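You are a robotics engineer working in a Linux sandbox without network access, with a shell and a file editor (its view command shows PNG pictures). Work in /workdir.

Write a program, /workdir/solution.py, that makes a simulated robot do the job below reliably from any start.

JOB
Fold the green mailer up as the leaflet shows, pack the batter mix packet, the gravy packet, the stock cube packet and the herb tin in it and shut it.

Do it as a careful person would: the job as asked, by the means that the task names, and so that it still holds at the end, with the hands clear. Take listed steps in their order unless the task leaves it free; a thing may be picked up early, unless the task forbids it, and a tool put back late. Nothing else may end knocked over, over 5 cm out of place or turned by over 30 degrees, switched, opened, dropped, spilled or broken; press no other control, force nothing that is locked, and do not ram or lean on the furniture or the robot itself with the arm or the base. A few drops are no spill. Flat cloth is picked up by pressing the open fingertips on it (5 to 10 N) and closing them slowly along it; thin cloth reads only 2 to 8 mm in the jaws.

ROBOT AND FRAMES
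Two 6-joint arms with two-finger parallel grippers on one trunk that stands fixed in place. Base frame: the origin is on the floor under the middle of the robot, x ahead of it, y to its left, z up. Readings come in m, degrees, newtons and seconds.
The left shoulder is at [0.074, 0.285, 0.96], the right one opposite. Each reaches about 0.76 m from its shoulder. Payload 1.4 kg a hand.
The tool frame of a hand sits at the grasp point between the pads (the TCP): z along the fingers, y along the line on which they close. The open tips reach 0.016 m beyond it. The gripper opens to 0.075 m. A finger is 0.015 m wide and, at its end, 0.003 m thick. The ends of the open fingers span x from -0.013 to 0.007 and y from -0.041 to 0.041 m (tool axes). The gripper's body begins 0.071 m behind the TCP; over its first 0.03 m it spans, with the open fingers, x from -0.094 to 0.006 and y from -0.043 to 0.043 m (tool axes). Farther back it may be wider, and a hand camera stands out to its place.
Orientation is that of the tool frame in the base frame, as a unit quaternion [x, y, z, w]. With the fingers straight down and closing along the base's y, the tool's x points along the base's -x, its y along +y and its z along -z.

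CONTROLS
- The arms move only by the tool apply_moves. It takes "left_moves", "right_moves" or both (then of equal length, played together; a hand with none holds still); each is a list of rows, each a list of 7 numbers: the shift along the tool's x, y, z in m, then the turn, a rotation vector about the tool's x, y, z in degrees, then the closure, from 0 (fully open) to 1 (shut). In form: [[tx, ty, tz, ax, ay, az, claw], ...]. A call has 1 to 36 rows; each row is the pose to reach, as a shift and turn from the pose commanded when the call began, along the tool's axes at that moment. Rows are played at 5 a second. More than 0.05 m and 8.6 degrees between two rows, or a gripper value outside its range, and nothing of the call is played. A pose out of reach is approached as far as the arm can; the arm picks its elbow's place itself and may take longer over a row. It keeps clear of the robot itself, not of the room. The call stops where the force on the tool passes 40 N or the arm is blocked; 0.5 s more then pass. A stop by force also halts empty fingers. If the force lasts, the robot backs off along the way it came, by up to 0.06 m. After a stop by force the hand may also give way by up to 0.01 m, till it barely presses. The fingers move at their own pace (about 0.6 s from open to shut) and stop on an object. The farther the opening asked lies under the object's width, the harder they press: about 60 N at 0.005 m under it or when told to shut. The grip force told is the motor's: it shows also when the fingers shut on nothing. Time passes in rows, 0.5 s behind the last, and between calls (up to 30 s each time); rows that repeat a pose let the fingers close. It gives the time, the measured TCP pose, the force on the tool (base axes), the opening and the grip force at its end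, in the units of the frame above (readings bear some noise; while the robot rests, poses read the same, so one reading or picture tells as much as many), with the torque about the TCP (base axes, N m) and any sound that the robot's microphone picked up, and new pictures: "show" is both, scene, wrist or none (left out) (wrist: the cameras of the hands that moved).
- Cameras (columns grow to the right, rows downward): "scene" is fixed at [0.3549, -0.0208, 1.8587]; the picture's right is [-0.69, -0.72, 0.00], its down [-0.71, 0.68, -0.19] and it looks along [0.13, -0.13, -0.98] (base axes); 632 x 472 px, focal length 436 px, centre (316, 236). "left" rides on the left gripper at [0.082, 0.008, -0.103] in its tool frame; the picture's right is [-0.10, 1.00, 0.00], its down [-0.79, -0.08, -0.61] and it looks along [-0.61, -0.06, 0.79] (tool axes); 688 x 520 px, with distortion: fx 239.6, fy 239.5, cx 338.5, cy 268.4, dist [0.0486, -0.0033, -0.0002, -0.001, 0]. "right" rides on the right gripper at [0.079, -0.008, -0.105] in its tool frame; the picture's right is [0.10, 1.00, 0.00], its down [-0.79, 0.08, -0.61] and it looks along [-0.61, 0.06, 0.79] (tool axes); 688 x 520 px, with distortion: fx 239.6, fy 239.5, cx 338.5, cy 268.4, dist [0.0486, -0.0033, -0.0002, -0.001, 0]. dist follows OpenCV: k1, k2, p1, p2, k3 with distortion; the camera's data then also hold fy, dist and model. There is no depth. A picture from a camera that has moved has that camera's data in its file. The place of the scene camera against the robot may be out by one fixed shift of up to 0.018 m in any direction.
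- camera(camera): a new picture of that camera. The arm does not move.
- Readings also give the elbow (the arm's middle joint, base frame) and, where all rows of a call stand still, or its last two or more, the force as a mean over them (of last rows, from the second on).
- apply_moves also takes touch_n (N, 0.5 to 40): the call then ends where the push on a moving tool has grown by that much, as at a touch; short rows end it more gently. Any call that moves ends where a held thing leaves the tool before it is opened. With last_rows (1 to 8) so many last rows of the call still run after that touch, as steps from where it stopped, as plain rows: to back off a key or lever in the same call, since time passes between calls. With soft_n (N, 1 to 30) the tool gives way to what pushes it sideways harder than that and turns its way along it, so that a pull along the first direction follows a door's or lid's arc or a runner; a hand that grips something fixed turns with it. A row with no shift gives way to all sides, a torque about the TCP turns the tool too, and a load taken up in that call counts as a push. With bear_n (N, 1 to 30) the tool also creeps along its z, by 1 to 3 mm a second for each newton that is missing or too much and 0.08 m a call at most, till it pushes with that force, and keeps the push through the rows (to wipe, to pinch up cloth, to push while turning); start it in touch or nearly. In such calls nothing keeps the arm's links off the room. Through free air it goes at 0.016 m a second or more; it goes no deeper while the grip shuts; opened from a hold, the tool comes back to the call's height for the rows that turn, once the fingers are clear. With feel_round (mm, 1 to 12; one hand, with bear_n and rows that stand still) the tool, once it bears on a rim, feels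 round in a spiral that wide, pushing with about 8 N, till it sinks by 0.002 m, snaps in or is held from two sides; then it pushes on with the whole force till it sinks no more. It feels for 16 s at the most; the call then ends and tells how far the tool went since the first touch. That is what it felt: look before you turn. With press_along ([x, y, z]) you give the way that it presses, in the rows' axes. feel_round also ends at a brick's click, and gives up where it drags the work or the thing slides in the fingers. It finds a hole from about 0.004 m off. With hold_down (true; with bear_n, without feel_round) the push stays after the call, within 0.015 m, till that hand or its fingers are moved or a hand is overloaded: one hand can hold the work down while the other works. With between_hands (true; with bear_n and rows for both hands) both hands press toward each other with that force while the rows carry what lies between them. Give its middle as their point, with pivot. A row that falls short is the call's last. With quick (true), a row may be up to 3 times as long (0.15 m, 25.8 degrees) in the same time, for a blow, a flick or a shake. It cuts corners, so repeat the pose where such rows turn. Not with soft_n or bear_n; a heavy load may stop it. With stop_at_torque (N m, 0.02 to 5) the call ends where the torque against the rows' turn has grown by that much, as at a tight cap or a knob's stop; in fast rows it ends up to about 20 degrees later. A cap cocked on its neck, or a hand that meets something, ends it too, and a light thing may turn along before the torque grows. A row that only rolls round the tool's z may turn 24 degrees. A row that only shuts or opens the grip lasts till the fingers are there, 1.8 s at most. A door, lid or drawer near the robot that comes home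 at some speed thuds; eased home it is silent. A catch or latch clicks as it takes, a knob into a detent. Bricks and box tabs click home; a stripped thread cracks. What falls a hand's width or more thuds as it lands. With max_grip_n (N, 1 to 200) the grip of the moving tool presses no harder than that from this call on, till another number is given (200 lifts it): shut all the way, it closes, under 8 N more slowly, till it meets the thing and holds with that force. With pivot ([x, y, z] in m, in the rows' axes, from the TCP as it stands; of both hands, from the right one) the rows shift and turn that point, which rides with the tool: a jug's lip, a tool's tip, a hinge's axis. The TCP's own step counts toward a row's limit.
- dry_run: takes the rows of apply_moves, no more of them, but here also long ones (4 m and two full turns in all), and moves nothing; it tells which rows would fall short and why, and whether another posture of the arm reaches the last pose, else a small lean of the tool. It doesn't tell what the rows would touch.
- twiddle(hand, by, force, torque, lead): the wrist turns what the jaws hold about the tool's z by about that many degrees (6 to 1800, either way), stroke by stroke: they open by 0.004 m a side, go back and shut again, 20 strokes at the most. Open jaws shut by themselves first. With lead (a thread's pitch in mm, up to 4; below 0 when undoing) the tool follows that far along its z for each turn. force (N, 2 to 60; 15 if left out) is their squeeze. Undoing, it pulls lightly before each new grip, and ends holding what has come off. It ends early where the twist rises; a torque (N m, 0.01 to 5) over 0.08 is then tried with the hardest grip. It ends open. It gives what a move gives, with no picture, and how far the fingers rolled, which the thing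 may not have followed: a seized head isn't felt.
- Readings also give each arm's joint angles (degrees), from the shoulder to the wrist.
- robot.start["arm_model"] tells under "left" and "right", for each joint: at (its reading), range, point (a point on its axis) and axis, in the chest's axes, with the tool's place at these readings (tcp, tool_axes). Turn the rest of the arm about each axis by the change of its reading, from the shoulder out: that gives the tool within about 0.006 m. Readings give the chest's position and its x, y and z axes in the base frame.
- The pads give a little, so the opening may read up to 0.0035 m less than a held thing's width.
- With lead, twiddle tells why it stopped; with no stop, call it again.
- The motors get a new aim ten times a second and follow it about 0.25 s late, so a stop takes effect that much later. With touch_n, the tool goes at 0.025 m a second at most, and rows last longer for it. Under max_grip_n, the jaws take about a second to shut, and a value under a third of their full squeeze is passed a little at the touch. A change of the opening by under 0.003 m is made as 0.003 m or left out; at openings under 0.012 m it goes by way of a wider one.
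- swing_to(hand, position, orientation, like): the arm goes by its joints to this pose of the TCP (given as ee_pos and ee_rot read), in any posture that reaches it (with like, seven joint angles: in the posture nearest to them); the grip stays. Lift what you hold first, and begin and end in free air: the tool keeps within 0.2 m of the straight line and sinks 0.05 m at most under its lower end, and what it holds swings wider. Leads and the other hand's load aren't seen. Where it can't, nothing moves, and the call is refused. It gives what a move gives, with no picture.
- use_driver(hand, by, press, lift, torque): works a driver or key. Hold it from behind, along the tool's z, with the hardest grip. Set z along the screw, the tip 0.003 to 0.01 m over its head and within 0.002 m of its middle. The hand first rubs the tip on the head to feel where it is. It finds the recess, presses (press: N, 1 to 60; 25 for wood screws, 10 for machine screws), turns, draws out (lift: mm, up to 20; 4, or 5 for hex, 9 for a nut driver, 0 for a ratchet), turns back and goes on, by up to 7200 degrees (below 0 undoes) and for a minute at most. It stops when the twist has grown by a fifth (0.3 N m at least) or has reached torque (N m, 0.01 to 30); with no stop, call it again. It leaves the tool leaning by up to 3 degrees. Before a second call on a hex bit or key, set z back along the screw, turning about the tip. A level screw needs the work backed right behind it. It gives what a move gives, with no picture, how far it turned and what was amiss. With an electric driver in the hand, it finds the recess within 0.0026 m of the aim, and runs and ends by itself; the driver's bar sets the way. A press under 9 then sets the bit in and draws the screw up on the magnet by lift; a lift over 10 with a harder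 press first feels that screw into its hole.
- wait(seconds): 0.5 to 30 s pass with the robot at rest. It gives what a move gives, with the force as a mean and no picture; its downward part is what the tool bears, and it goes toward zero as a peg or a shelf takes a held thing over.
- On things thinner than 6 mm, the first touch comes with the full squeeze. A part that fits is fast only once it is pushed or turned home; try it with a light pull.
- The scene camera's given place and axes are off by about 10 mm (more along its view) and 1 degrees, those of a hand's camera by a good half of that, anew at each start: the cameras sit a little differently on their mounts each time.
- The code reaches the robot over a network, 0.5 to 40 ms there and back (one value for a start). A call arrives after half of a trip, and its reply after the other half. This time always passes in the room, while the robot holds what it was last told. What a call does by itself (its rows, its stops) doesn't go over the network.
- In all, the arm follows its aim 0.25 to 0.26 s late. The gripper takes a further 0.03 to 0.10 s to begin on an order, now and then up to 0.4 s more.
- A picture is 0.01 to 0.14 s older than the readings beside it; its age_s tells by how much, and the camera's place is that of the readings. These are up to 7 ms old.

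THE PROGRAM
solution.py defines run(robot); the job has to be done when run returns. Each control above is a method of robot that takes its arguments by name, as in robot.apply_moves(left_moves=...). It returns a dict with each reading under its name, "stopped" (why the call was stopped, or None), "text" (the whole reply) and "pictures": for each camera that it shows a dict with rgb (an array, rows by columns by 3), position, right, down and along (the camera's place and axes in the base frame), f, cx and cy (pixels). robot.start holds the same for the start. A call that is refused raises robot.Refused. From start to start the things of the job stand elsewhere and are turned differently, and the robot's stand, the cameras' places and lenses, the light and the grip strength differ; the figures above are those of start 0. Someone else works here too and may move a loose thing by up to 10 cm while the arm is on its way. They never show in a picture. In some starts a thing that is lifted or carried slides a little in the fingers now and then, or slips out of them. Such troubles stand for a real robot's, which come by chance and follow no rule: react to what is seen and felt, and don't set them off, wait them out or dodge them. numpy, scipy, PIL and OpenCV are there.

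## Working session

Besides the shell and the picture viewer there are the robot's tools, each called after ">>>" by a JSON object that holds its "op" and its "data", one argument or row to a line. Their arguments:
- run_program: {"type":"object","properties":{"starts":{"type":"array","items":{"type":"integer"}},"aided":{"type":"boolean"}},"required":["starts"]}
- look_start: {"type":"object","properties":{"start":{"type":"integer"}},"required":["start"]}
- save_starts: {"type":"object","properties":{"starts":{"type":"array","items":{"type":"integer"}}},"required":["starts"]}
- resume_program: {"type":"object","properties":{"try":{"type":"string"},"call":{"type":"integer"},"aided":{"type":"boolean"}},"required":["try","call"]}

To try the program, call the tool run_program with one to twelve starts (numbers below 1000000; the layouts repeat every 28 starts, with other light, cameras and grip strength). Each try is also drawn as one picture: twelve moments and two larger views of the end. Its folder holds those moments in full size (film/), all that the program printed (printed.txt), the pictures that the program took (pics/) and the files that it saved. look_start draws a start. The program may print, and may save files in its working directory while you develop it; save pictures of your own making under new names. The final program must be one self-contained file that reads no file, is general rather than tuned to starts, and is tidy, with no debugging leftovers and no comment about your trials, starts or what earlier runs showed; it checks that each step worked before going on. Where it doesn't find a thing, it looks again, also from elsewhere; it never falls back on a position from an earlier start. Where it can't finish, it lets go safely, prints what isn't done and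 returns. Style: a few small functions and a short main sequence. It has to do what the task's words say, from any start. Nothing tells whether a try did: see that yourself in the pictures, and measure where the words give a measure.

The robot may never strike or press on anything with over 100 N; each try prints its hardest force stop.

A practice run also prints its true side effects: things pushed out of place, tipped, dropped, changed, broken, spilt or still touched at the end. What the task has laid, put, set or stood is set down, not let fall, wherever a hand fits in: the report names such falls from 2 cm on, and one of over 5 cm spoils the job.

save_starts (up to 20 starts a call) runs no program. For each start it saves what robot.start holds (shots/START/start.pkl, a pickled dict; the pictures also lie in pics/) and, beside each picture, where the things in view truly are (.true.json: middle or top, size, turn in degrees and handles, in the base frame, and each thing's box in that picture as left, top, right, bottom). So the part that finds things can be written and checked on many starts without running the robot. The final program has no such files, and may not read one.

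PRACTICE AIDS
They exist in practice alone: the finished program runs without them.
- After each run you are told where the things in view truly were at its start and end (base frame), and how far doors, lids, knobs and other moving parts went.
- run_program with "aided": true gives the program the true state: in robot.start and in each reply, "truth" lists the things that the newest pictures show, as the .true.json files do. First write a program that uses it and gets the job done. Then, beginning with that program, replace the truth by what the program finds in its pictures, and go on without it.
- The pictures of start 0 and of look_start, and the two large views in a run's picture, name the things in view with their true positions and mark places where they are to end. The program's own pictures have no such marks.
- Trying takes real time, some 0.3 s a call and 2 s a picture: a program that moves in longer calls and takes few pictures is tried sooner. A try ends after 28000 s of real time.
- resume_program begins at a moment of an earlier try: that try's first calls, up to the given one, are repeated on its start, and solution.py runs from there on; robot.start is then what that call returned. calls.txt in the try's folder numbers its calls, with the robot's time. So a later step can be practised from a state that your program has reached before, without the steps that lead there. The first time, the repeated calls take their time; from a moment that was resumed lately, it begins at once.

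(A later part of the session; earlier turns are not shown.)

```bash
cd /workdir; cat dev/ops.py | head -420
```

```text
from lib import *
def hd(a): return np.array([cosd(a),sind(a),0])
class Pinch:
    def __init__(p,b,h,A,d,roll,xl=0):
        p.b,p.h,p.d=b,h,d; p.s=1 if abs((roll+90-d+180)%360-180)<1 else -1
        p.ax=np.cross(hd(d),[0,0,1]); p.R0=rv(hd(d)*xl)@lean(roll); p.A=np.array([*A,2.0])
    def R(p,a): return rv(p.ax*a)@p.R0
    def mv(p,tag,*w,**k): return p.b.mv(tag,**{p.h:w if len(w)>1 else w[0]},**k)
    def gap(p): return p.b.r[p.h+'_finger_gap']*1000
    def start(p,N=14,grip=8):
        b,h,A=p.b,p.h,p.A; b.use(h,-p.s*37.5)
        if np.linalg.norm(b.aim[h][0][:2]-A[:2])>30 or Rot.from_matrix(b.aim[h][1].T@p.R0).magnitude()>0.9: b.jump(h,A+[0,0,90],p.R(-3))
        p.mv('over',A+[0,0,22],p.R(-3),0); p.mv('low',A+[0,0,10],None,None,step=6); b.settle(h,n=2)
        p.mv('down',A+[0,0,1],None,None,step=3)
        b.use(h,-p.s*20); p.mv('press',None,None,None,(0,0,-N),fstep=3)
        p.N,p.grip=N,grip
    def close(p):
        b,h=p.b,p.h
        b.play({h:[(*b.cmd[h],1)]*6},'close',max_grip_n=p.grip); p.anchor()
        p.mv('lat',None,None,None,-hd(p.d)*p.grip*.35-[0,0,p.N],hold=0)
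    def squeeze(p):
        b,h=p.b,p.h; W=[]
        for g in np.linspace(65,5,13):
            W.append((p.A+hd(p.d)*g/2+[0,0,1],p.R(0),1-(g-5)/75))
        b.use(h,0); p.mv('squeeze',W,max_grip_n=p.grip,hold=3)
    def anchor(p):
        b,h=p.b,p.h; b.pt[h]=np.array([-3,-p.s*p.gap()/2,16])/1000; b.aim[h]=(p.A,b.aim[h][1])
    def turn(p,a): p.mv(f'rot{a}',None,p.R(a),1,turn=3)
    def leave(p,a=0):
        b,h=p.b,p.h; b.play({h:[(*b.cmd[h],0)]*3},'open')
        p.mv('unload',None,None,None,(0,0,0),fstep=5,hold=0)
        p.mv('up',b.aim[h][0]+[0,0,30]+hd(p.d)*10,p.R(a*.6),None,hold=0); p.mv('up',b.aim[h][0]+[0,0,50],p.R(0),None)

def pinch(b,h,A,d,roll,rot,N=14,grip=8,xl=0):
    p=Pinch(b,h,A,d,roll,xl); p.start(N,grip); p.close()
    for a in (rot/2,rot): p.turn(a)
    p.leave(rot); b.o=b.frame()[0]
def reframe(b,o=None,yaw=None):
    o0,M0=b.o,b.M
    b.o=b.frame()[0] if o is None else np.array([*o,.74]); b.M=b.frame()[1] if yaw is None else rz(yaw)
    for h,(P,R) in b.aim.items(): b.aim[h]=(b.M.T@(o0+M0@P/1000-b.o)*1000,b.M.T@M0@R); b.F[h]=b.M.T@M0@b.F[h]
def goto(b,h,P,R,claw=None,tag='goto'):
    if np.linalg.norm(b.aim[h][0]-P)>150 or Rot.from_matrix(b.aim[h][1].T@R).magnitude()>0.9: b.jump(h,P,R)
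    b.mv(tag,**{h:(P,R,claw)},hold=1 if claw in(None,b.claw[h]) else 3)
def hold(b,h,P,R,N=16):
    b.use(h,0); P=np.array([*P,3.]); goto(b,h,P+[0,0,100],R,1)
    b.mv('over',**{h:(P+[0,0,12],None,None)}); b.mv('hold',step=4,fstep=4,**{h:[(P,None,None),(P,None,None,(0,0,-N))]})
def release(b,h,d=(0,0,90)):
    b.mv('release',fstep=6,**{h:[(None,None,None,(0,0,0)),(b.aim[h][0]+[0,0,12],None,None),(b.aim[h][0]+d,None,None)]})
def guard(f):
    def run(robot):
        try: f(robot)
        except Exception as e:
            import traceback; log('EXC',repr(e),[(x.name,x.lineno) for x in traceback.extract_tb(e.__traceback__)][1:4])
    return run
def raise_wall(b,h,A,d,roll,rot,N=14,grip=8,xl=0,tries=3):
    for k in range(tries):
        p=Pinch(b,h,A,d,roll,xl); p.start(N,grip); p.close(); a=0
        while a<rot and p.gap()>22:
            a=min(rot,a+11); p.anchor(); p.turn(a)
        up=p.gap()<=22; p.leave(a); b.o=b.frame()[0]
        if up: return True
def back_wall(b,top=143):
    h='left'; R=lean(130,40,64); b.use(h,37.5*np.sign((R.T@[0,0,-1])[1]))
    goto(b,h,(-165,170,100),R,0)
    hold(b,'right',(85,-25),lean(200,178,28),N=17)
    b.mv(left=((-165,170,20),None,None)); b.mv('down',step=5,track=2,left=((-160,175,4),None,None))
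    b.mv('under',step=8,track=3,left=((-108,212,4),None,None))
    def arc(a):
        az=np.interp(a,[10,50],[40,15]); return ((-105,66.5+145*cosd(a),3+145*sind(a)),lean(90+az,az,64),None)
    b.mv('arc',step=16,track=3,left=[arc(a) for a in np.arange(6,67,6)]); b.wait(3)
    b.mv('back',step=25,left=[arc(a) for a in(50,35,20)])
    b.mv('out',left=(b.aim[h][0]+[-80,-20,0],None,1)); b.use(h,0)
    def arc(a,X=-78):
        az=np.interp(a,[20,60,120],[25,10,0]); return ((X,66.5+120*cosd(a),3+120*sind(a)),lean(90+az,az,np.interp(a,[90,150],[58,45])),1)
    b.mv('pre',left=arc(7,-175)); b.mv('in',step=18,track=3,left=arc(7))
    b.mv('arc',step=18,track=3,left=[arc(a) for a in np.arange(15,104,8)]); b.wait(3)
    b.mv('back',step=25,left=[arc(a) for a in range(95,40,-10)])
    release(b,'right',(20,0,70)); b.o=b.frame()[0]; hold(b,'right',(163,-25),lean(100,180,34),N=17)
    for a0,a1 in((52,100),(108,top-4)): b.mv(f'arc{a1}',step=18,track=3,left=[arc(a) for a in np.linspace(a0,a1,7)])
    b.wait(4); b.mv('back',step=25,left=[arc(a) for a in range(top-15,68,-10)])
    b.mv('out',left=(b.aim[h][0]+[-110,0,20],lean(115,25,50),None))
    release(b,'right'); b.o=b.frame()[0]
def front_wall(b,top=139,X=-30):
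    h='left'; b.use(h,0); F0=angs(b)['F']
    def arc(a,f=0):
        R=slerp(lean(0,50,np.interp(a,[20,50],[6,13])),lean(0,45,25),np.clip((a-55)/80,0,1)); F=f*np.array([0,sind(a),cosd(a)])
        if a<=85: return (np.array([X,-66.5-65*cosd(a),1.5+65*sind(a)])+R[:,2]*13+[0,-4,0],R,1,F)
        return ((X,-66.5-54*cosd(a-4),1.5+54*sind(a-4)),R,1,F)
    P,R,_,_=arc(F0); P=P+[0,-10,0]
    b.mv(left=(P+[-10,0,60],R,1))
    hold(b,'right',(28,30),lean(100,170,40),N=18)
    b.mv('down',left=(P,R,None))
    for a0,a1 in((F0+3,50),(58,85),(95,110),(118,top)): b.mv(f'arc{a1}',step=12,track=2,cap=5,left=[arc(a,np.interp(a,[F0,F0+8,100,140],[0,3,3,5])) for a in np.linspace(a0,a1,4)])
    b.wait(4); b.mv('back',step=15,fstep=3,left=[arc(a) for a in(120,100,85,70)]+[(arc(70)[0]+np.array([0,-5,50]),None,None)])
    release(b,'right',(30,-20,110)); b.o=b.frame()[0]
from boxm import place
def slerp(Ra,Rb,f): return Ra@rv(f*Rot.from_matrix(Ra.T@Rb).as_rotvec(degrees=True))
def onp(n,x,y,off,ang):
    R,t=place(ang)[n]; return R@np.array([x,y,off])+t
def angs(b): return {**getattr(b,'A0',{}),**{v:b.truth[k]['now'] for k,v in SHORT.items() if k in b.truth},**eval('dict(%s)'%os.environ.get('ANG',''))}
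def base_hold(b,h,N=11):
    hold(b,h,*{'left':((-60,-8),lean(170,12,25)),'right':((70,0),lean(160,160,25))}[h],N)
def ear(b,n,E1=142,rho=24,e=44):
    s=-1 if n[0]=='L' else 1; y=-1 if n[1]=='F' else 1; h='left' if s<0 else 'right'; A=angs(b); W=[]
    o0,o1={'LBe':((110,15,38),(160,90,40)),'RBe':((90,180,42),(45,120,38)),'LFe':((170,0,10),(170,0,10)),'RFe':((180,180,30),(180,180,30))}[n]
    for E in np.linspace(-42,E1,13):
        W.append((onp(n,s*(105+e),y*(66.5+rho),-5,{**A,n:E}),slerp(lean(*o0),lean(*o1),max(0,E)/E1),1))
    b.use(h,0); P,R,_=W[0]; goto(b,h,P-R[:,2]*80+[0,0,20],R,1)
    b.mv('pre',step=20,**{h:[(P-R[:,2]*60,None,None),W[0]]})
    b.mv('ear90',step=14,turn=8,track=3,hold=0,**{h:W[1:10]}); b.mv('ear',step=14,turn=8,track=2,**{h:W[10:]}); b.wait(4)
    b.mv('back',step=20,turn=8,hold=0,**{h:W[-2:6:-1]+[(W[7][0]-W[7][1][:,2]*50+[0,0,25],None,None)]})
def roll_path(s,phi0,Y=-14,l=46):
    "(tip of the inner finger, R, gap)"
    n='RL'[s<0]; out=[]
    def pt(th,phi,al,g,off=-2): out.append((onp(n+'I',s*(180+l),Y,off,{n+'O':th,n+'T':max(0,phi-phi0)*90/(180-phi0),n+'I':phi-max(0,phi-phi0)*90/(180-phi0)}),rx(8)@lean(90,90+90*s,al),g))
    for th in np.arange(0,91,10): pt(th,phi0+th/90*max(15,60-phi0),np.interp(th+phi0,[22,110],[45,22]),np.interp(th,[30,90],[0,55]))
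    p1=phi0+max(15,60-phi0)
    for phi in np.linspace(p1,180,10)[1:]: pt(90,phi,np.interp(phi,[100,175],[22,0]),np.interp(phi,[90,110,135,160,180],[66,62,48,31,16]))
    return [(P-s*g/2*R[:,1],R,1-g/75) for P,R,g in out]
def side_wall(b,s):
    h='left' if s<0 else 'right'; n='RL'[s<0]; W=roll_path(s,angs(b)[n+'I']); P,R,_=W[0]; b.use(h,0)
    P0=np.array([P[0]+s*30,P[1],max(8,P[2]-12)]); goto(b,h,P0+[0,0,100],R,1)
    b.mv('pre',**{h:(P0+[0,0,12],None,None)}); b.mv('low',step=6,track=2,**{h:[(P0,None,None),(P0-[s*25,0,0],None,None)]},max_grip_n=15)
    for a,c in((1,4),(4,7),(7,10),(10,13),(13,15),(15,17),(17,19)): b.mv(f'roll{c}',step=12,turn=8,track=2,hold=0,**{h:W[a:c]})
    b.play({h:[(*b.cmd[h],1)]*6},'squeeze',max_grip_n=25)
def grip_front(b,h,F=84,N=6,X=60,tilt=25):
    s=-1 if h=='left' else 1; A=angs(b); b.use(h,0)
    def pose(F): return onp('F',s*X,-66.5-40,0,{'F':F}),rx(90-F)@lean(90+90*s,90+90*s,tilt)
    P,R=pose(A['F']); goto(b,h,P+[0,0,90],R,.5); b.mv('down',step=15,track=3,**{h:(P,R,None)})
    b.play({h:[(*b.cmd[h],1)]*6},'close',max_grip_n=50)
    b.mv('set',fstep=3,**{h:(*pose(F),None,(0,0,-N))})
def let_go(b,h,up=90):
    b.mv('unload',fstep=6,hold=0,**{h:(None,None,None,(0,0,0))}); b.play({h:[(*b.cmd[h],.6)]*3},'open')
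    b.mv('up',**{h:(b.aim[h][0]+[0,0,up],None,None)})
def carry(b,h,o,yaw=-90):
    P,R=b.aim[h]; F=b.F[h].copy(); reframe(b,o,yaw)
    b.mv('carry',step=12,turn=3,track=2,fstep=4,**{h:[(None,None,None,(0,0,-1)),(P,R,None,(0,0,-1)),(P,R,None,F)]})
def back_ear(b,s):
    h='left' if s<0 else 'right'; b.use(h,0)
    pts=[(185,135,70),(146,122,24),(148,88,24),(135,52,33),(103,30,38),(78,42,34),(67,56,30)]
    os_=[(120,30,46),(110,15,42),(110,12,42)]+[(120,35,36),(145,70,38),(160,90,40),(160,90,40)] if s<0 else [(90,180,42)]*3+[(75,150,32),(55,120,36),(45,110,38),(45,110,38)]
    W=[(np.array([s*p[0],p[1],p[2]],float),lean(*o),1) for p,o in zip(pts,os_)]
    goto(b,h,W[0][0]+[s*25,-20,30],W[0][1],1); b.mv('pre',step=20,hold=0,**{h:W[:2]})
    b.mv('ear90',step=14,turn=8,track=3,hold=0,**{h:W[2:5]}); b.mv('ear',step=12,turn=8,track=2,**{h:W[5:]}); b.wait(4)
    b.mv('back',step=20,turn=8,hold=0,**{h:[W[5],(W[4][0]+[s*15,0,5],W[4][1],1),(W[4][0]+[s*25,-35,70],None,1)]})
def hold_back(b,B=87,N=7):
    h='left'; A=angs(b); b.use(h,0)
    def pose(B): return onp('LBe',-105-42,66.5+27,0,{'B':B,'LBe':A['LBe']}),rx(B-87)@lean(90,90,38)
    P,R=pose(A['B']); R=lean(90,90,38); goto(b,h,P-R[:,2]*50+[0,0,30],R,.55); b.mv('down',step=15,track=3,**{h:(P,R,None)})
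    b.play({h:[(*b.cmd[h],1)]*6},'close',max_grip_n=8)
    b.mv('raise',step=5,track=2,verbose=True,**{h:[(pose(a)[0],None,None,(0,-2,-4)) for a in np.linspace(A['B'],B,3)[1:]]})
    b.mv('set',fstep=3,hold=3,max_grip_n=50,**{h:(None,None,None,(0,0,-N))})
def roll2(s,I0,Y=-10,beta=24,P=3,Q=2.5):
    n='RL'[s<0]; out=[]
    def pt(O,T,I,l,al,g,f=0):
        A={n+'O':O,n+'T':T,n+'I':I}; R,t=place(A)[n+'I']; Rt=rx(beta)@lean(90,90+90*s,al)
        out.append((R@[s*(180+l),Y,-2]+t-s*g/2*Rt[:,1],Rt,1-g/75,f*(R@[s*Q,0,P])))
    for O in np.arange(0,91,10): pt(O,O/9,I0+O/90*20,46-O/9,np.interp(O+I0,[22,110],[45,22]),np.interp(O,[30,90],[0,55]),np.interp(O,[0,90],[0,.4]))
    for T in np.arange(20,91,10): pt(90,T,I0+20,np.interp(T,[10,90],[36,54]),np.interp(T,[50,90],[22,12]),np.interp(T,[20,50,90],[60,68,56]),1)
    for I in np.linspace(I0+20,90,4)[1:]: pt(90,90,I,54,np.interp(I,[42,85],[12,0]),np.interp(I,[42,90],[56,14]),0)
    return out
def pinch2(b,h,E,d,roll,rot,N=16,grip=9,xl=0,over=5,leave=True,y=20,need=0):
    "E: point of the free edge"
    p=Pinch(b,h,np.array(E)-hd(d)[:2]*75,d,roll,xl); E=np.array([*E,0.]); u=hd(d); b.use(h,p.s*37.5); p.N,p.grip=N,grip
    if np.linalg.norm(b.aim[h][0][:2]-E[:2])>30 or Rot.from_matrix(b.aim[h][1].T@p.R0).magnitude()>0.9: b.jump(h,E+u*10+[0,0,90],p.R(-9))
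    p.mv('over',E+u*10+[0,0,18],p.R(-9),0,hold=2); p.mv('down',[(E+u*10,None,None),(None,None,None,(0,0,-3))],step=6,track=2,cap=1)
    p.mv('sweep',E-u*over,None,None,step=4,track=2,cap=2)
    p.mv('level',None,p.R(-2),None,turn=4,keep=True)
    b.use(h,-p.s*y); p.mv('press',None,None,None,(0,0,-N),fstep=4)
    p.A=E-u*(75+over)+[0,0,2]; p.close()
    if p.gap()<need: p.leave(0); b.o=b.frame()[0]; return None
    for a in np.linspace(0,rot,4)[1:].round(): p.turn(a)
    if leave: p.leave(rot); b.o=b.frame()[0]
    return p
def natural(b,h,P,roll=0,t0=0):
    p=b.o+b.M@np.array(P)/1000; d=p[:2]-[.06,.3 if h=='left' else -.3]; az=np.degrees(np.arctan2(d[1],d[0]))
    return b.M.T@lean(az+roll,az,max(t0,np.interp(np.hypot(*d),[.42,.62],[0,42])))
def slide(b,o,yaw=-90,sy=1):
    C={'left':np.array([-1,sy,0]),'right':np.array([1,-sy,0])}
    at=lambda h,e,z:C[h]*[166+e,64+e,0]+[0,0,z]
    for h in C: b.use(h,0); goto(b,h,at(h,28,100),natural(b,h,at(h,28,0)),1)
    b.mv('over',**{h:(at(h,28,15),None,None) for h in C})
    b.mv('down',step=6,track=2,cap=1,**{h:[(at(h,28,0),None,None),(None,None,None,(0,0,-2))] for h in C})
    b.mv('in',step=5,track=2,cap=2,**{h:(at(h,0,0),None,None) for h in C})
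    d=b.M.T@(np.array([*o,.74])-b.o)*1000; turn=yaw-np.degrees(np.arctan2(b.M[1,0],b.M[0,0]))
    T=lambda P,f:d*f+rz(turn*f)@P
    b.mv('slide',step=8,track=2,cap=2,**{h:[(T(at(h,0,0),f),natural(b,h,T(at(h,0,0),f)),None) for f in np.linspace(0,1,5)[1:]] for h in C})
    b.mv('out',step=8,**{h:[(T(at(h,10,2),1),None,None,(0,0,0)),(T(at(h,15,20),1),None,None)] for h in C})
    b.mv('up',**{h:(T(at(h,15,110),1),None,None) for h in C})
def back_wall2(b,top=143):
    h='left'; b.use(h,0)
    def arc(a,X=-78):
        az=np.interp(a,[20,60,120],[25,10,0]); return ((X,66.5+120*cosd(a),3+120*sind(a)),lean(90+az,az,np.interp(a,[90,150],[58,45])),1)
    P,R,_=arc(2,-185); goto(b,h,np.array(P)+[0,-20,90],R,1)
    grip_front(b,'right',X=75,tilt=30,F=angs(b)['F']); G=b.aim['right'][0].copy()
    b.mv('lift',step=12,fstep=4,right=[(None,None,None,(0,0,0)),(G+[0,0,70],None,None)]); b.both('lift')
    b.mv('pre',left=(np.array(P)+[0,-20,12],None,None)); b.mv('pre',step=6,track=2,left=(np.array(P)+[0,-20,0],None,None))
    b.mv('in',step=12,track=3,left=[arc(2,-135),arc(5,-100)])
    b.mv('lower',step=12,right=(G,None,None)); let_go(b,'right',60); b.both('low'); b.o=b.frame()[0]
    hold(b,'right',(85,-25),lean(200,178,28),N=17)
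    b.mv('arc',step=18,track=3,left=[arc(a) for a in np.arange(15,56,8)])
    b.mv('arc',step=18,track=3,left=[arc(a) for a in np.arange(63,104,8)]); b.wait(3)
    b.mv('back',step=25,left=[arc(a) for a in range(95,40,-10)])
    release(b,'right',(20,0,70)); b.o=b.frame()[0]; hold(b,'right',(163,-25),lean(100,180,34),N=17)
    for a0,a1 in((52,100),(108,top-4)): b.mv(f'arc{a1}',step=18,track=3,left=[arc(a) for a in np.linspace(a0,a1,7)])
    b.wait(4); b.mv('back',step=25,left=[arc(a) for a in range(top-15,68,-10)])
    b.mv('out',left=(b.aim[h][0]+[-110,0,20],lean(115,25,50),None))
    release(b,'right'); b.o=b.frame()[0]
def front_wall2(b,top=139,X=-30):
    h='left'; b.use(h,-37.5); F0=angs(b)['F']
    def arc(a,f=0):
        R=slerp(lean(0,45,6),lean(0,45,25),np.clip((a-45)/90,0,1)); k=np.interp(a,[15,70],[45,0]); F=f*np.array([0,sind(a+k),cosd(a+k)])
        if a<=85: return (np.array([X,-66.5-65*cosd(a),1.5+65*sind(a)])+R[:,2]*12+[0,-1,0],R,0,F)
        return ((X,-66.5-54*cosd(a-2),1.5+54*sind(a-2)),R,0,F)
    P,R,_,_=arc(F0); P=P+[0,-10,0]
    b.mv(left=(P+[-10,0,60],R,0))
    hold(b,'right',(40,30),lean(100,170,40),N=18)
    b.mv('down',step=12,track=3,left=(P,R,None)); b.mv('touch',step=5,fstep=2,left=(arc(F0)[0],None,None,(0,5,0)))
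    for a0,a1 in((F0+5,45),(55,85),(95,110),(118,top)): b.mv(f'arc{a1}',step=10,track=2,cap=5,left=[arc(a,np.interp(a,[30,60,100,140],[7,4,3,5])) for a in np.linspace(a0,a1,4)])
< truncated lines 221-226 >
...,None,(0,0,-2))]}); z=b.tipm(h)[0][2]
    b.mv('in',step=4,fstep=2,**{h:[(X*(246,Y,z),None,None,X*(-2,0,-2)),(None,None,None,X*(-f,0,-1.5))],holder:[(None,None,None),(None,None,None,F0+X*(f*.6,0,0))]})
    x=s*b.tipm(h)[0][0]
    for A in((3,6,10),(15,20,25),(31,37,top)):
        b.mv(f'lift{A[-1]}',step=6,hold=0,fstep=3,**{h:[(X*(x-135*(1-cosd(a)),Y,z+135*sind(a)),None,None,X*(-np.interp(a,[15,40],[f,3]),0,np.interp(a,[0,10,40],[0,2.5,1]))) for a in A],holder:[(None,None,None,F0+X*(np.interp(a,[15,40],[f,3])*.6,0,0)) for a in A]})
def roll3(s,O0,Y=-12,beta=28):
    n='RL'[s<0]; out=[]
    def pt(O,T,I,l,al,g,f=0):
        A={n+'O':O,n+'T':T,n+'I':I}; R,t=place(A)[n+'I']; Rt=rx(beta)@lean(90,90+90*s,al)
        out.append((R@[s*(180+l),Y,-2]+t-s*g/2*Rt[:,1],Rt,1-g/75,f*R[:,2],A))
    for O in np.linspace(O0,90,8): pt(O,16,10,np.interp(O,[30,70],[52,40]),np.interp(O,[30,90],[22,25]),np.interp(O,[45,90],[0,40]),np.interp(O,[O0,50],[0,2]))
    for T in np.linspace(30,100,6): pt(90,T,10,40,np.interp(T,[50,100],[24,15]),np.interp(T,[20,80],[50,66]),np.interp(T,[20,40],[5,4]))
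    for I in np.linspace(25,88,5): pt(90,np.interp(I,[50,88],[100,92]),I,np.interp(I,[10,55],[40,52]),np.interp(I,[10,75],[15,0]),np.interp(I,[10,40,60,88],[66,60,44,16]),3)
    return out
def side_wall3(b,s,O0):
    h='left' if s<0 else 'right'; W=[w[:4] for w in roll3(s,O0)]; P,R=W[0][:2]; b.use(h,0)
    b.mv('under',step=6,turn=5,track=3,fstep=3,hold=0,max_grip_n=15,**{h:W[0]})
    for a,c in((0,4),(4,8),(8,10),(10,12),(12,14),(14,15),(15,16),(16,17),(17,18),(18,19)): b.mv(f'roll{c}',step=10,turn=8,track=2,hold=0,**{h:W[a:c]})
    b.play({h:[(*b.cmd[h],1)]*8},'squeeze',max_grip_n=25)
def roll4(s,O0,Y=-10,beta=33,l0=15):
    n='RL'[s<0]; out=[]
    def pt(O,T,I,l,al,g,f=0):
        A={n+'O':O,n+'T':T,n+'I':I}; R,t=place(A)[n+'I']; Rt=rx(beta)@lean(90,90+90*s,al)
        return (R@[s*(180+l),Y,-2]+t-s*g/2*Rt[:,1],Rt,1-g/75,f*R[:,2])
    out.append([pt(O,16,10,np.interp(O,[30,70],[52,40]),np.interp(O,[30,90],[22,25]),np.interp(O,[45,90],[0,40]),np.interp(O,[O0,50],[0,2])) for O in np.linspace(O0,90,8)])
    out.append([pt(90,30,10,38,24,50,4),pt(90,45,10,32,22,50,5),pt(90,60,10,24,20,50,6)])
    out.append([pt(90,75,8,l0+2,18,50,9)]); out.append([pt(90,90,8,l0,15,50,12)]); out.append([pt(90,105,8,l0,15,50,15)]); out.append([pt(90,115,8,l0,15,50,18)]*6)
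    out.append([pt(90,105,15,30,15,56,6),pt(90,100,35,42,12,60,4)])
    out.append([pt(90,100,55,48,6,48,3),pt(90,95,75,48,0,30,3)])
    out.append([pt(90,92,88,48,0,16,3)])
    return out
def side_wall4(b,s,O0):
    h='left' if s<0 else 'right'; W=roll4(s,O0); b.use(h,0)
    b.mv('under',step=6,turn=5,track=3,fstep=3,hold=0,max_grip_n=15,**{h:W[0][0]})
    for i,w in enumerate(W): b.mv(f'roll{i}',step=10,turn=8,track=2,hold=0,**{h:w})
    b.play({h:[(*b.cmd[h],1)]*8},'squeeze',max_grip_n=25)
def press_ears(b,N=14):
    h='left'; A=angs(b); R=lean(180,0,50); b.use(h,0,x=-23,z=-2); g=66
    def pose(B):
        Pb=onp('LBe',-105-34,126,0,{'B':B,'LBe':90}); return np.array([-106,Pb[1]-g/2-2,Pb[2]])
    goto(b,h,pose(A['B'])+[-20,0,70],R,1-g/75); b.mv('over',**{h:(pose(A['B'])+[0,0,10],None,None)}); b.both('e0')
    b.mv('touch',step=4,track=2,cap=1,**{h:[(pose(A['B']),None,None),(None,None,None,(0,0,-3))]}); b.both()
    b.mv('raise',step=4,track=2,cap=3,verbose=True,**{h:[(pose(a),None,None,(0,-1,-5)) for a in np.linspace(A['B'],91,3)[1:]]})
    b.mv('set',fstep=3,hold=3,**{h:(None,None,None,(0,0,-N))})
def press_top(b,s,N=(8,14,20)):
    h='left' if s<0 else 'right'; X=np.array([s,1,1]); R=lean(180,180,15) if s>0 else lean(180,0,20)
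    b.mv('up',step=15,**{h:(X*(104,-22,100),rx(20)@lean(90),None)}); b.mv('turn',turn=8,**{h:(X*(104,-12,105),R,.5)}); b.both('p0')
    b.mv('down',step=6,track=2,cap=1,**{h:[(X*(102,-8,80),None,None),(X*(102,-8,70),None,None),(None,None,None,(0,0,-3))]}); b.both(f'p1{s}')
    for f in N: b.mv(f'press{f}',fstep=3,hold=2,keep=True,**{h:(None,None,None,(0,0,-f))})
def seat(b,s):
    h='left' if s<0 else 'right'; X=np.array([s,1,1]); R=rx(26)@lean(90)
    b.mv('loose',hold=2,**{h:(None,None,1-18/75,(0,0,0))})
    b.mv('up',step=10,track=2,**{h:(X*(105,-10,36),R,None)})
    b.mv('seat',step=2,hold=2,max_grip_n=8,**{h:[(None,None,1),(X*(105,-10,22),None,1)]})
    b.mv('open',hold=2,**{h:(None,None,.5)})
def edge_lift2(b,s,holder,Y=-10,f=8):
    h='left' if s<0 else 'right'; b.use(h,0); R=lean(90,90+90*s,10); X=np.array([s,1,1]); F0=b.F[holder].copy()
    goto(b,h,X*(262,Y,90),R,1); b.mv('over',**{h:(X*(260,Y,14),None,None)})
    b.mv('down',step=5,track=2,cap=1,**{h:[(X*(260,Y,0),None,None),(None,None,None,(0,0,-2))]}); z=b.tipm(h)[0][2]
    b.mv('in',step=4,fstep=2,**{h:[(X*(246,Y,z),None,None,X*(-2,0,-2)),(None,None,None,X*(-f,0,-1.5))],holder:[(None,None,None),(None,None,None,F0+X*(f*.6,0,0))]})
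    x=s*b.tipm(h)[0][0]
    for W in(((1,8,f,.7),(2,16,f,1.5),(4,26,f,2)),((8,37,f,1),(14,47,f,0)),((22,55,7,-1),(31,61,6,-1.5)),((42,65,5,-2),)*4):
        b.mv(f'lift{W[-1][0]}',step=6,hold=0,fstep=3,**{h:[(X*(x-dx,Y,z+dz),lean(90,90+90*s,10+dx/4),None,X*(-fx,0,fz)) for dx,dz,fx,fz in W],holder:[(None,None,None,F0+X*(w[2]*.6,0,0)) for w in W]})
    b.mv('off',step=10,fstep=5,**{h:[(b.aim[h][0]+X*(15,0,-20),None,None,(0,0,0)),(X*(262,Y,30),None,None)],holder:(None,None,None,F0)})
def roll5(s,T0,Y=-12,beta=28):
    n='RL'[s<0]; out=[]
    def pt(O,T,I,l,al,g,f=0):
        A={n+'O':O,n+'T':T,n+'I':I}; R,t=place(A)[n+'I']; Rt=rx(beta*min(1,O/60))@lean(90,90+90*s,al)
        return (R@[s*(180+l),Y,-2]+t-s*g/2*Rt[:,1],Rt,1-g/75,f*R[:,2])
    out.append([pt(O,np.interp(O,[0,30],[T0,max(T0,35)]),np.interp(O,[0,15],[0,9]),42,np.interp(O,[0,70],[40,24]),0,np.interp(O,[0,20],[0,2.5])) for O in (0,10,20,30,45)])
    out.append([pt(O,max(T0,35),8,40,24,np.interp(O,[45,90],[0,40]),2.5) for O in (60,75,90)])
    out.append([pt(90,T,10,40,np.interp(T,[50,100],[24,15]),np.interp(T,[20,80],[50,66]),4) for T in (45,60,75,90)])
    out.append([pt(90,90,I,np.interp(I,[10,55],[40,52]),np.interp(I,[10,75],[15,0]),np.interp(I,[10,40,60,88],[66,60,44,16]),3) for I in (25,40,55,70,88)])
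    return out
def side_wall5(b,s,T0):
    h='left' if s<0 else 'right'; W=roll5(s,T0); b.use(h,0); P,R=W[0][0][:2]; X=np.array([s,1,1])
    b.mv('pre',step=12,track=3,**{h:[(X*(262,P[1],max(8,P[2]-8)),R,1),(X*(240,P[1],max(8,P[2]-8)),R,1)]},max_grip_n=15)
    for i,w in enumerate(W): b.mv(f'roll{i}',step=10,turn=8,track=2,hold=0,**{h:w})
    b.mv('squeeze',hold=12,keep=False,max_grip_n=30,**{h:(None,None,1,(0,0,0))})
def roll6(s,Y=-12,beta=28):
    n='RL'[s<0]; out=[]
    def pt(O,T,I,l,al,g,f=0):
        A={n+'O':O,n+'T':T,n+'I':I}; R,t=place(A)[n+'I']; Rt=rx(beta)@lean(90,90+90*s,al)
        return (R@[s*(180+l),Y,-2]+t-s*g/2*Rt[:,1],Rt,1-g/75,f*R[:,2])
    def po(O,r,al,f):
        R,t=place({n+'O':O})[n+'O']; Rt=rx(beta*np.clip((O-30)/60,0,1))@lean(90,90+90*s,al)
        return (R@[s*(108+r),Y,-4]+t,Rt,1,f*R[:,2])
    out.append([po(3.5,125,42,0),po(5,92,42,0)])
    out.append([po(12,84,42,2),po(22,68,40,4),po(32,56,38,5)])
    out.append([po(O,54,np.interp(O,[30,90],[38,25]),4) for O in (45,60,75,90)])
    out.append([po(90,72,25,3),pt(90,35,8,25,24,30,4),pt(90,45,10,40,24,55,4)])
    out.append([pt(90,T,10,40,np.interp(T,[50,100],[24,15]),np.interp(T,[20,80],[50,66]),4) for T in (58,72,86,100)])
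    out.append([pt(90,np.interp(I,[50,88],[100,92]),I,np.interp(I,[10,55],[40,52]),np.interp(I,[10,75],[15,0]),np.interp(I,[10,40,60,88],[66,60,44,16]),3) for I in (25,40,55,70,88)])
    return out
def side_wall6(b,s):
    h='left' if s<0 else 'right'; W=roll6(s); b.use(h,0); P,R=W[0][0][:2]; X=np.array([s,1,1])
    b.mv('pre',step=12,track=3,**{h:(X*(258,P[1],9),R,1)},max_grip_n=15)
    for i,w in enumerate(W): b.mv(f'roll{i}',step=10,turn=8,track=2,hold=0,**{h:w})
    b.play({h:[(*b.cmd[h],1)]*8},'squeeze',max_grip_n=25)
def wing_back(b,Y=102):
    h='left'; b.use(h,0); R=lean(160,75,40)
    goto(b,h,(-150,0,165),R,1); b.mv('wing',step=12,track=3,**{h:[((-138,30,148),R,1),((-138,Y,148),R,1)]}); b.both('w0'); b.wait(2)
    b.mv('back',**{h:[((-140,40,150),R,1),((-170,0,165),R,1)]})
def wing(b,s,W1=155,d=45,u=70,back=18):
    n='RL'[s<0]+'W'; h='left' if s<0 else 'right'; W=[]
    o0,o1=((110,15,38),(140,80,42)) if s<0 else ((90,180,42),(55,115,42))
    for a in np.linspace(-25,W1,13):
        L=np.interp(a,[0,25,90,W1],[0,6,0,-back])
        W.append((onp(n,s*(96.5+d),131+u,-5,{'B':89,'Lid':L,n:a}),slerp(lean(*o0),lean(*o1),max(0,a-30)/(W1-30)),1))
    b.use(h,0); P,R,_=W[0]; goto(b,h,P+[s*55,-60,20],R,1)
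    b.mv('pre',step=20,**{h:[(P+[s*45,0,15],None,None),W[0]]})
    for a,c in((1,4),(4,6),(6,9),(9,11),(11,13)): b.mv(f'wing{c}',step=12,turn=8,track=2,hold=0,**{h:W[a:c]})
    b.both('wm%d'%s)
    b.mv('back',step=20,turn=8,hold=0,**{h:W[-2:6:-1]+[(W[7][0]+[s*50,-20,20],None,None)]})
RB=lean(170,60,18); RA=lean(90,180,28)
def tk(L,T,f=0,t=42,X=-35,off=-4):
    R,p=place({'B':89.5,'Lid':L,'Tuck':T})['Tuck']; return (R@[X,260.7+t,off]+p,RB,1,f*R[:,2])
def ld(L,f=0,r=65,X=55,off=-3):
    R,p=place({'B':89.5,'Lid':L})['Lid']; return (R@[X,131+r,off]+p,RA,1,f*R[:,2])
def close_lid(b):
    h='left'; b.use(h,0); P=tk(-7,0)[0]
    goto(b,h,(-150,20,270),RB,1); b.mv('pre',step=20,track=3,left=[(P+[-30,0,35],None,None),tk(-7,0)])
    for A in((0,8,16),(24,30)): b.mv(f'lid{A[-1]}',step=14,track=2,hold=0,left=[tk(a,2) for a in A])
    b.mv('unload',fstep=6,hold=3,right=(None,None,None,(0,0,0))); b.play({'right':[(*b.cmd['right'],.6)]*3},'open')
    b.mv('up',right=[(b.aim['right'][0]+[25,0,45],None,None),((190,-50,120),lean(120,180,30),1)]); b.both('c0')
    for A in((36,42),(50,58),(66,74),(82,88)): b.mv(f'lid{A[-1]}',step=14,track=2,hold=0,left=[tk(a,2) for a in A])
    b.both('c1')
def tuck_in(b):
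    b.mv('over',right=(ld(88)[0]+[20,0,40],RA,1)); b.mv('land',step=8,track=2,cap=1,right=[ld(88),ld(88,5)])
    for W in(((88,15,6,5),(87,30,7,5)),((86,45,6,5),(83,60,5,4)),((76,75,4,3),(67,88,4,2)),((59,96,4,2),),((58,106,4,2),(58,116,4,2))):
        b.mv(f'tuck{W[-1][1]}',step=6,track=2,hold=0,cap=3,left=[tk(L,T,f) for L,T,f,g in W],right=[ld(L,g) for L,T,f,g in W])
    b.both('c2')
    b.mv('enter',step=4,track=2,cap=3,left=[tk(64,114,4),tk(72,108,3,t=34)],right=[ld(64,4),ld(74,6)]); b.both('c3')
    b.mv('off',left=(b.aim['left'][0]+[0,-20,10],None,None,(0,0,0)))
    b.mv('off',left=(b.aim['left'][0]+[-30,0,70],None,None)); b.both('c4')
    b.mv('down',step=4,track=2,right=[ld(82,8),ld(90,8)]); b.both()
def lid_grip(b,top=55,X=-35):
    h='left'; b.use(h,0); R0=lean(180,0,20)
    def g(L,c=1,F=(0,0,0)): return (tk(L,0,0,30,X,0)[0],rx(L)@R0,c,F)
    L0=angs(b).get('Lid',0); P,R=g(L0)[:2]
    goto(b,h,P-R[:,2]*55+[-20,0,0],R,.4); b.mv('down',step=12,track=3,left=g(L0,.4))
    b.play({h:[(*b.cmd[h],1)]*6},'close',max_grip_n=30)
    for A in((L0,15,22),(30,38),(46,top)): b.mv(f'lid{A[-1]}',step=12,track=2,hold=0,fstep=3,left=[g(a,1,(0,-np.interp(a,[5,20,45],[0,2,0]),-np.interp(a,[25,50],[7,2.5]))) for a in A])
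    b.both('g0'); b.mv('back',step=14,fstep=3,left=[g(45),g(32)]); b.play({h:[(*b.cmd[h],.5)]*3},'open'); P,R=g(32)[:2]
    b.mv('out',left=(P-R[:,2]*55,None,None)); b.both()
def lid_down(b):
    L0=angs(b)['Lid']
    b.mv('pre',left=[(tk(L0-12,0,t=80)[0],RB,1),tk(L0-6,0)])
    for A in((L0+5,42),(50,58),(66,74),(82,88)): b.mv(f'lid{A[-1]}',step=14,track=2,hold=0,left=[tk(a,2) for a in A])
    b.both('c1')
def tuck_in(b):
    b.mv('over',right=(ld(88)[0]+[20,0,40],RA,1)); b.mv('land',step=8,track=2,cap=1,fstep=3,right=[ld(88),ld(88,10)])
    for W in(((88,10,8,11),(88,20,12,11)),((87,30,12,10),(86,45,9,8)),((83,60,7,6),),((76,75,6,5),(67,88,6,4)),((59,96,6,3),),((58,106,6,3),(58,116,6,3))):
        b.mv(f'tuck{W[-1][1]}',step=6,track=2,hold=0,cap=4,fstep=2.5,left=[tk(L,T,f) for L,T,f,g in W],right=[ld(L,g) for L,T,f,g in W])
    b.both('c2')
    b.mv('enter',step=4,track=2,cap=3,left=[tk(64,114,6),tk(72,108,5,t=34)],right=[ld(64,4),ld(74,6)]); b.both('c3')
    b.mv('off',fstep=3,left=(b.aim['left'][0]+[0,-20,10],None,None,(0,0,0)))
    b.mv('off',left=(b.aim['left'][0]+[-30,0,70],None,None)); b.both('c4')
    b.mv('down',step=4,track=2,right=[ld(82,8),ld(90,8)]); b.both()
def lid_take(b,L=48):
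    h='left'; b.use('right',0)
    b.mv('over',right=(ld(L,off=-30)[0]+[25,0,10],RA,1)); b.mv('land',step=8,track=2,cap=1,fstep=3,right=[ld(L),ld(L+3,4)])
    b.mv('unload',hold=0,fstep=4,left=(None,None,None,(0,0,0))); b.play({h:[(*b.cmd[h],.4)]*3},'open'); P,R=b.aim[h]
    b.mv('out',left=(P-R[:,2]*45,None,None)); b.both()
    b.mv('lid',step=6,track=2,right=[ld(62,5),ld(75,5),ld(88,6)])
    b.mv('pre',left=[(tk(88,0,off=-70)[0],RB,1),tk(88,0,off=-12)]); b.both('c1')
def tuck_in(b):
    for W in(((88,0,2,12),(88,10,8,13),(88,20,12,13)),((87,30,12,12),(86,45,9,9)),((83,60,7,6),),((76,75,6,4),(67,88,6,3)),((59,96,6,2),),((58,106,6,2),(58,116,6,2))):
        b.mv(f'tuck{W[-1][1]}',step=6,track=2,hold=0,cap=4,fstep=2.5,left=[tk(L,T,f) for L,T,f,g in W],right=[ld(L,g) for L,T,f,g in W])
    b.both('c2')
    b.mv('enter',step=4,track=2,cap=3,left=[tk(64,114,6),tk(72,108,5,t=34)],right=[ld(64,4),ld(74,6)]); b.both('c3')
    b.mv('off',fstep=3,left=(b.aim['left'][0]+[0,-20,10],None,None,(0,0,0)))
    b.mv('off',left=(b.aim['left'][0]+[-30,0,70],None,None)); b.both('c4')
    b.mv('down',step=4,track=2,right=[ld(82,8),ld(90,10)]); b.both()
def tk2(L,T,f=0,t=42,X=35,off=-4,dz=0):
    R,p=place({'B':90,'Lid':L,'Tuck':T})['Tuck']; return (R@[X,260.7+t,off]+p,lean(140,65,np.interp(L,[0,50,85],[32,10,0])),1,f*R[:,2]+[0,0,dz])
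def hold_top(b,N=18,Y=25):
    h='right'; b.use(h,0); R=lean(90,175,35)
    goto(b,h,(160,Y,110),R,1); b.mv('over',step=10,track=3,right=((108,Y,78),R,1))
    b.mv('land',step=4,track=2,cap=2,right=[((105,Y,68),R,1),(None,None,None,(0,0,-3))]); b.mv('hold',fstep=4,hold=2,keep=True,right=(None,None,None,(0,0,-N)))
def shut2(b):
    h='left'; b.use(h,0); P,R=tk2(-7,0)[:2]
    b.mv('pre',step=20,track=3,left=[(P+[-30,0,35],R,1),tk2(-7,0)])
    for A in((0,8,16),(24,32),(42,52,62),(72,80,88)): b.mv(f'lid{A[-1]}',step=14,track=2,hold=0,left=[tk2(a,3,np.interp(a,[0,20,50],[0,2,1])) for a in A])
    b.both()
    if angs(b)["Lid"]<75 and not os.environ.get("ANG"): return
    for W in(((88,10,6),(88,20,10)),((87,30,10),(86,45,8)),((83,60,6),),((76,75,5),(67,88,5)),((59,96,5),),((58,106,5),(58,116,5))):
        b.mv(f'tuck{W[-1][1]}',step=6,track=2,hold=0,cap=4,fstep=2.5,left=[tk2(*w) for w in W])
    b.both('c2')
    b.mv('enter',step=4,track=2,cap=3,left=[tk2(64,114,5,dz=-1),tk2(72,108,5,t=34,dz=-2)]); b.both('c3')
    b.mv('off',fstep=3,left=(b.aim['left'][0]+[0,-25,5],None,None,(0,0,0)))
    b.mv('off',left=(b.aim['left'][0]+[-30,0,70],None,None)); b.both('c4')
def shut3(b):
    for W in(((87.7,47,7),(87,57,7)),((86,66,7),(84,76,7)),((78,84,6),(72,89,6)),((65,94,5),(59,98,5)),((58,106,5),(58,116,5))):
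        b.mv(f'tuck{W[-1][1]}',step=6,track=2,hold=0,cap=4,fstep=2.5,left=[tk2(*w) for w in W])
```

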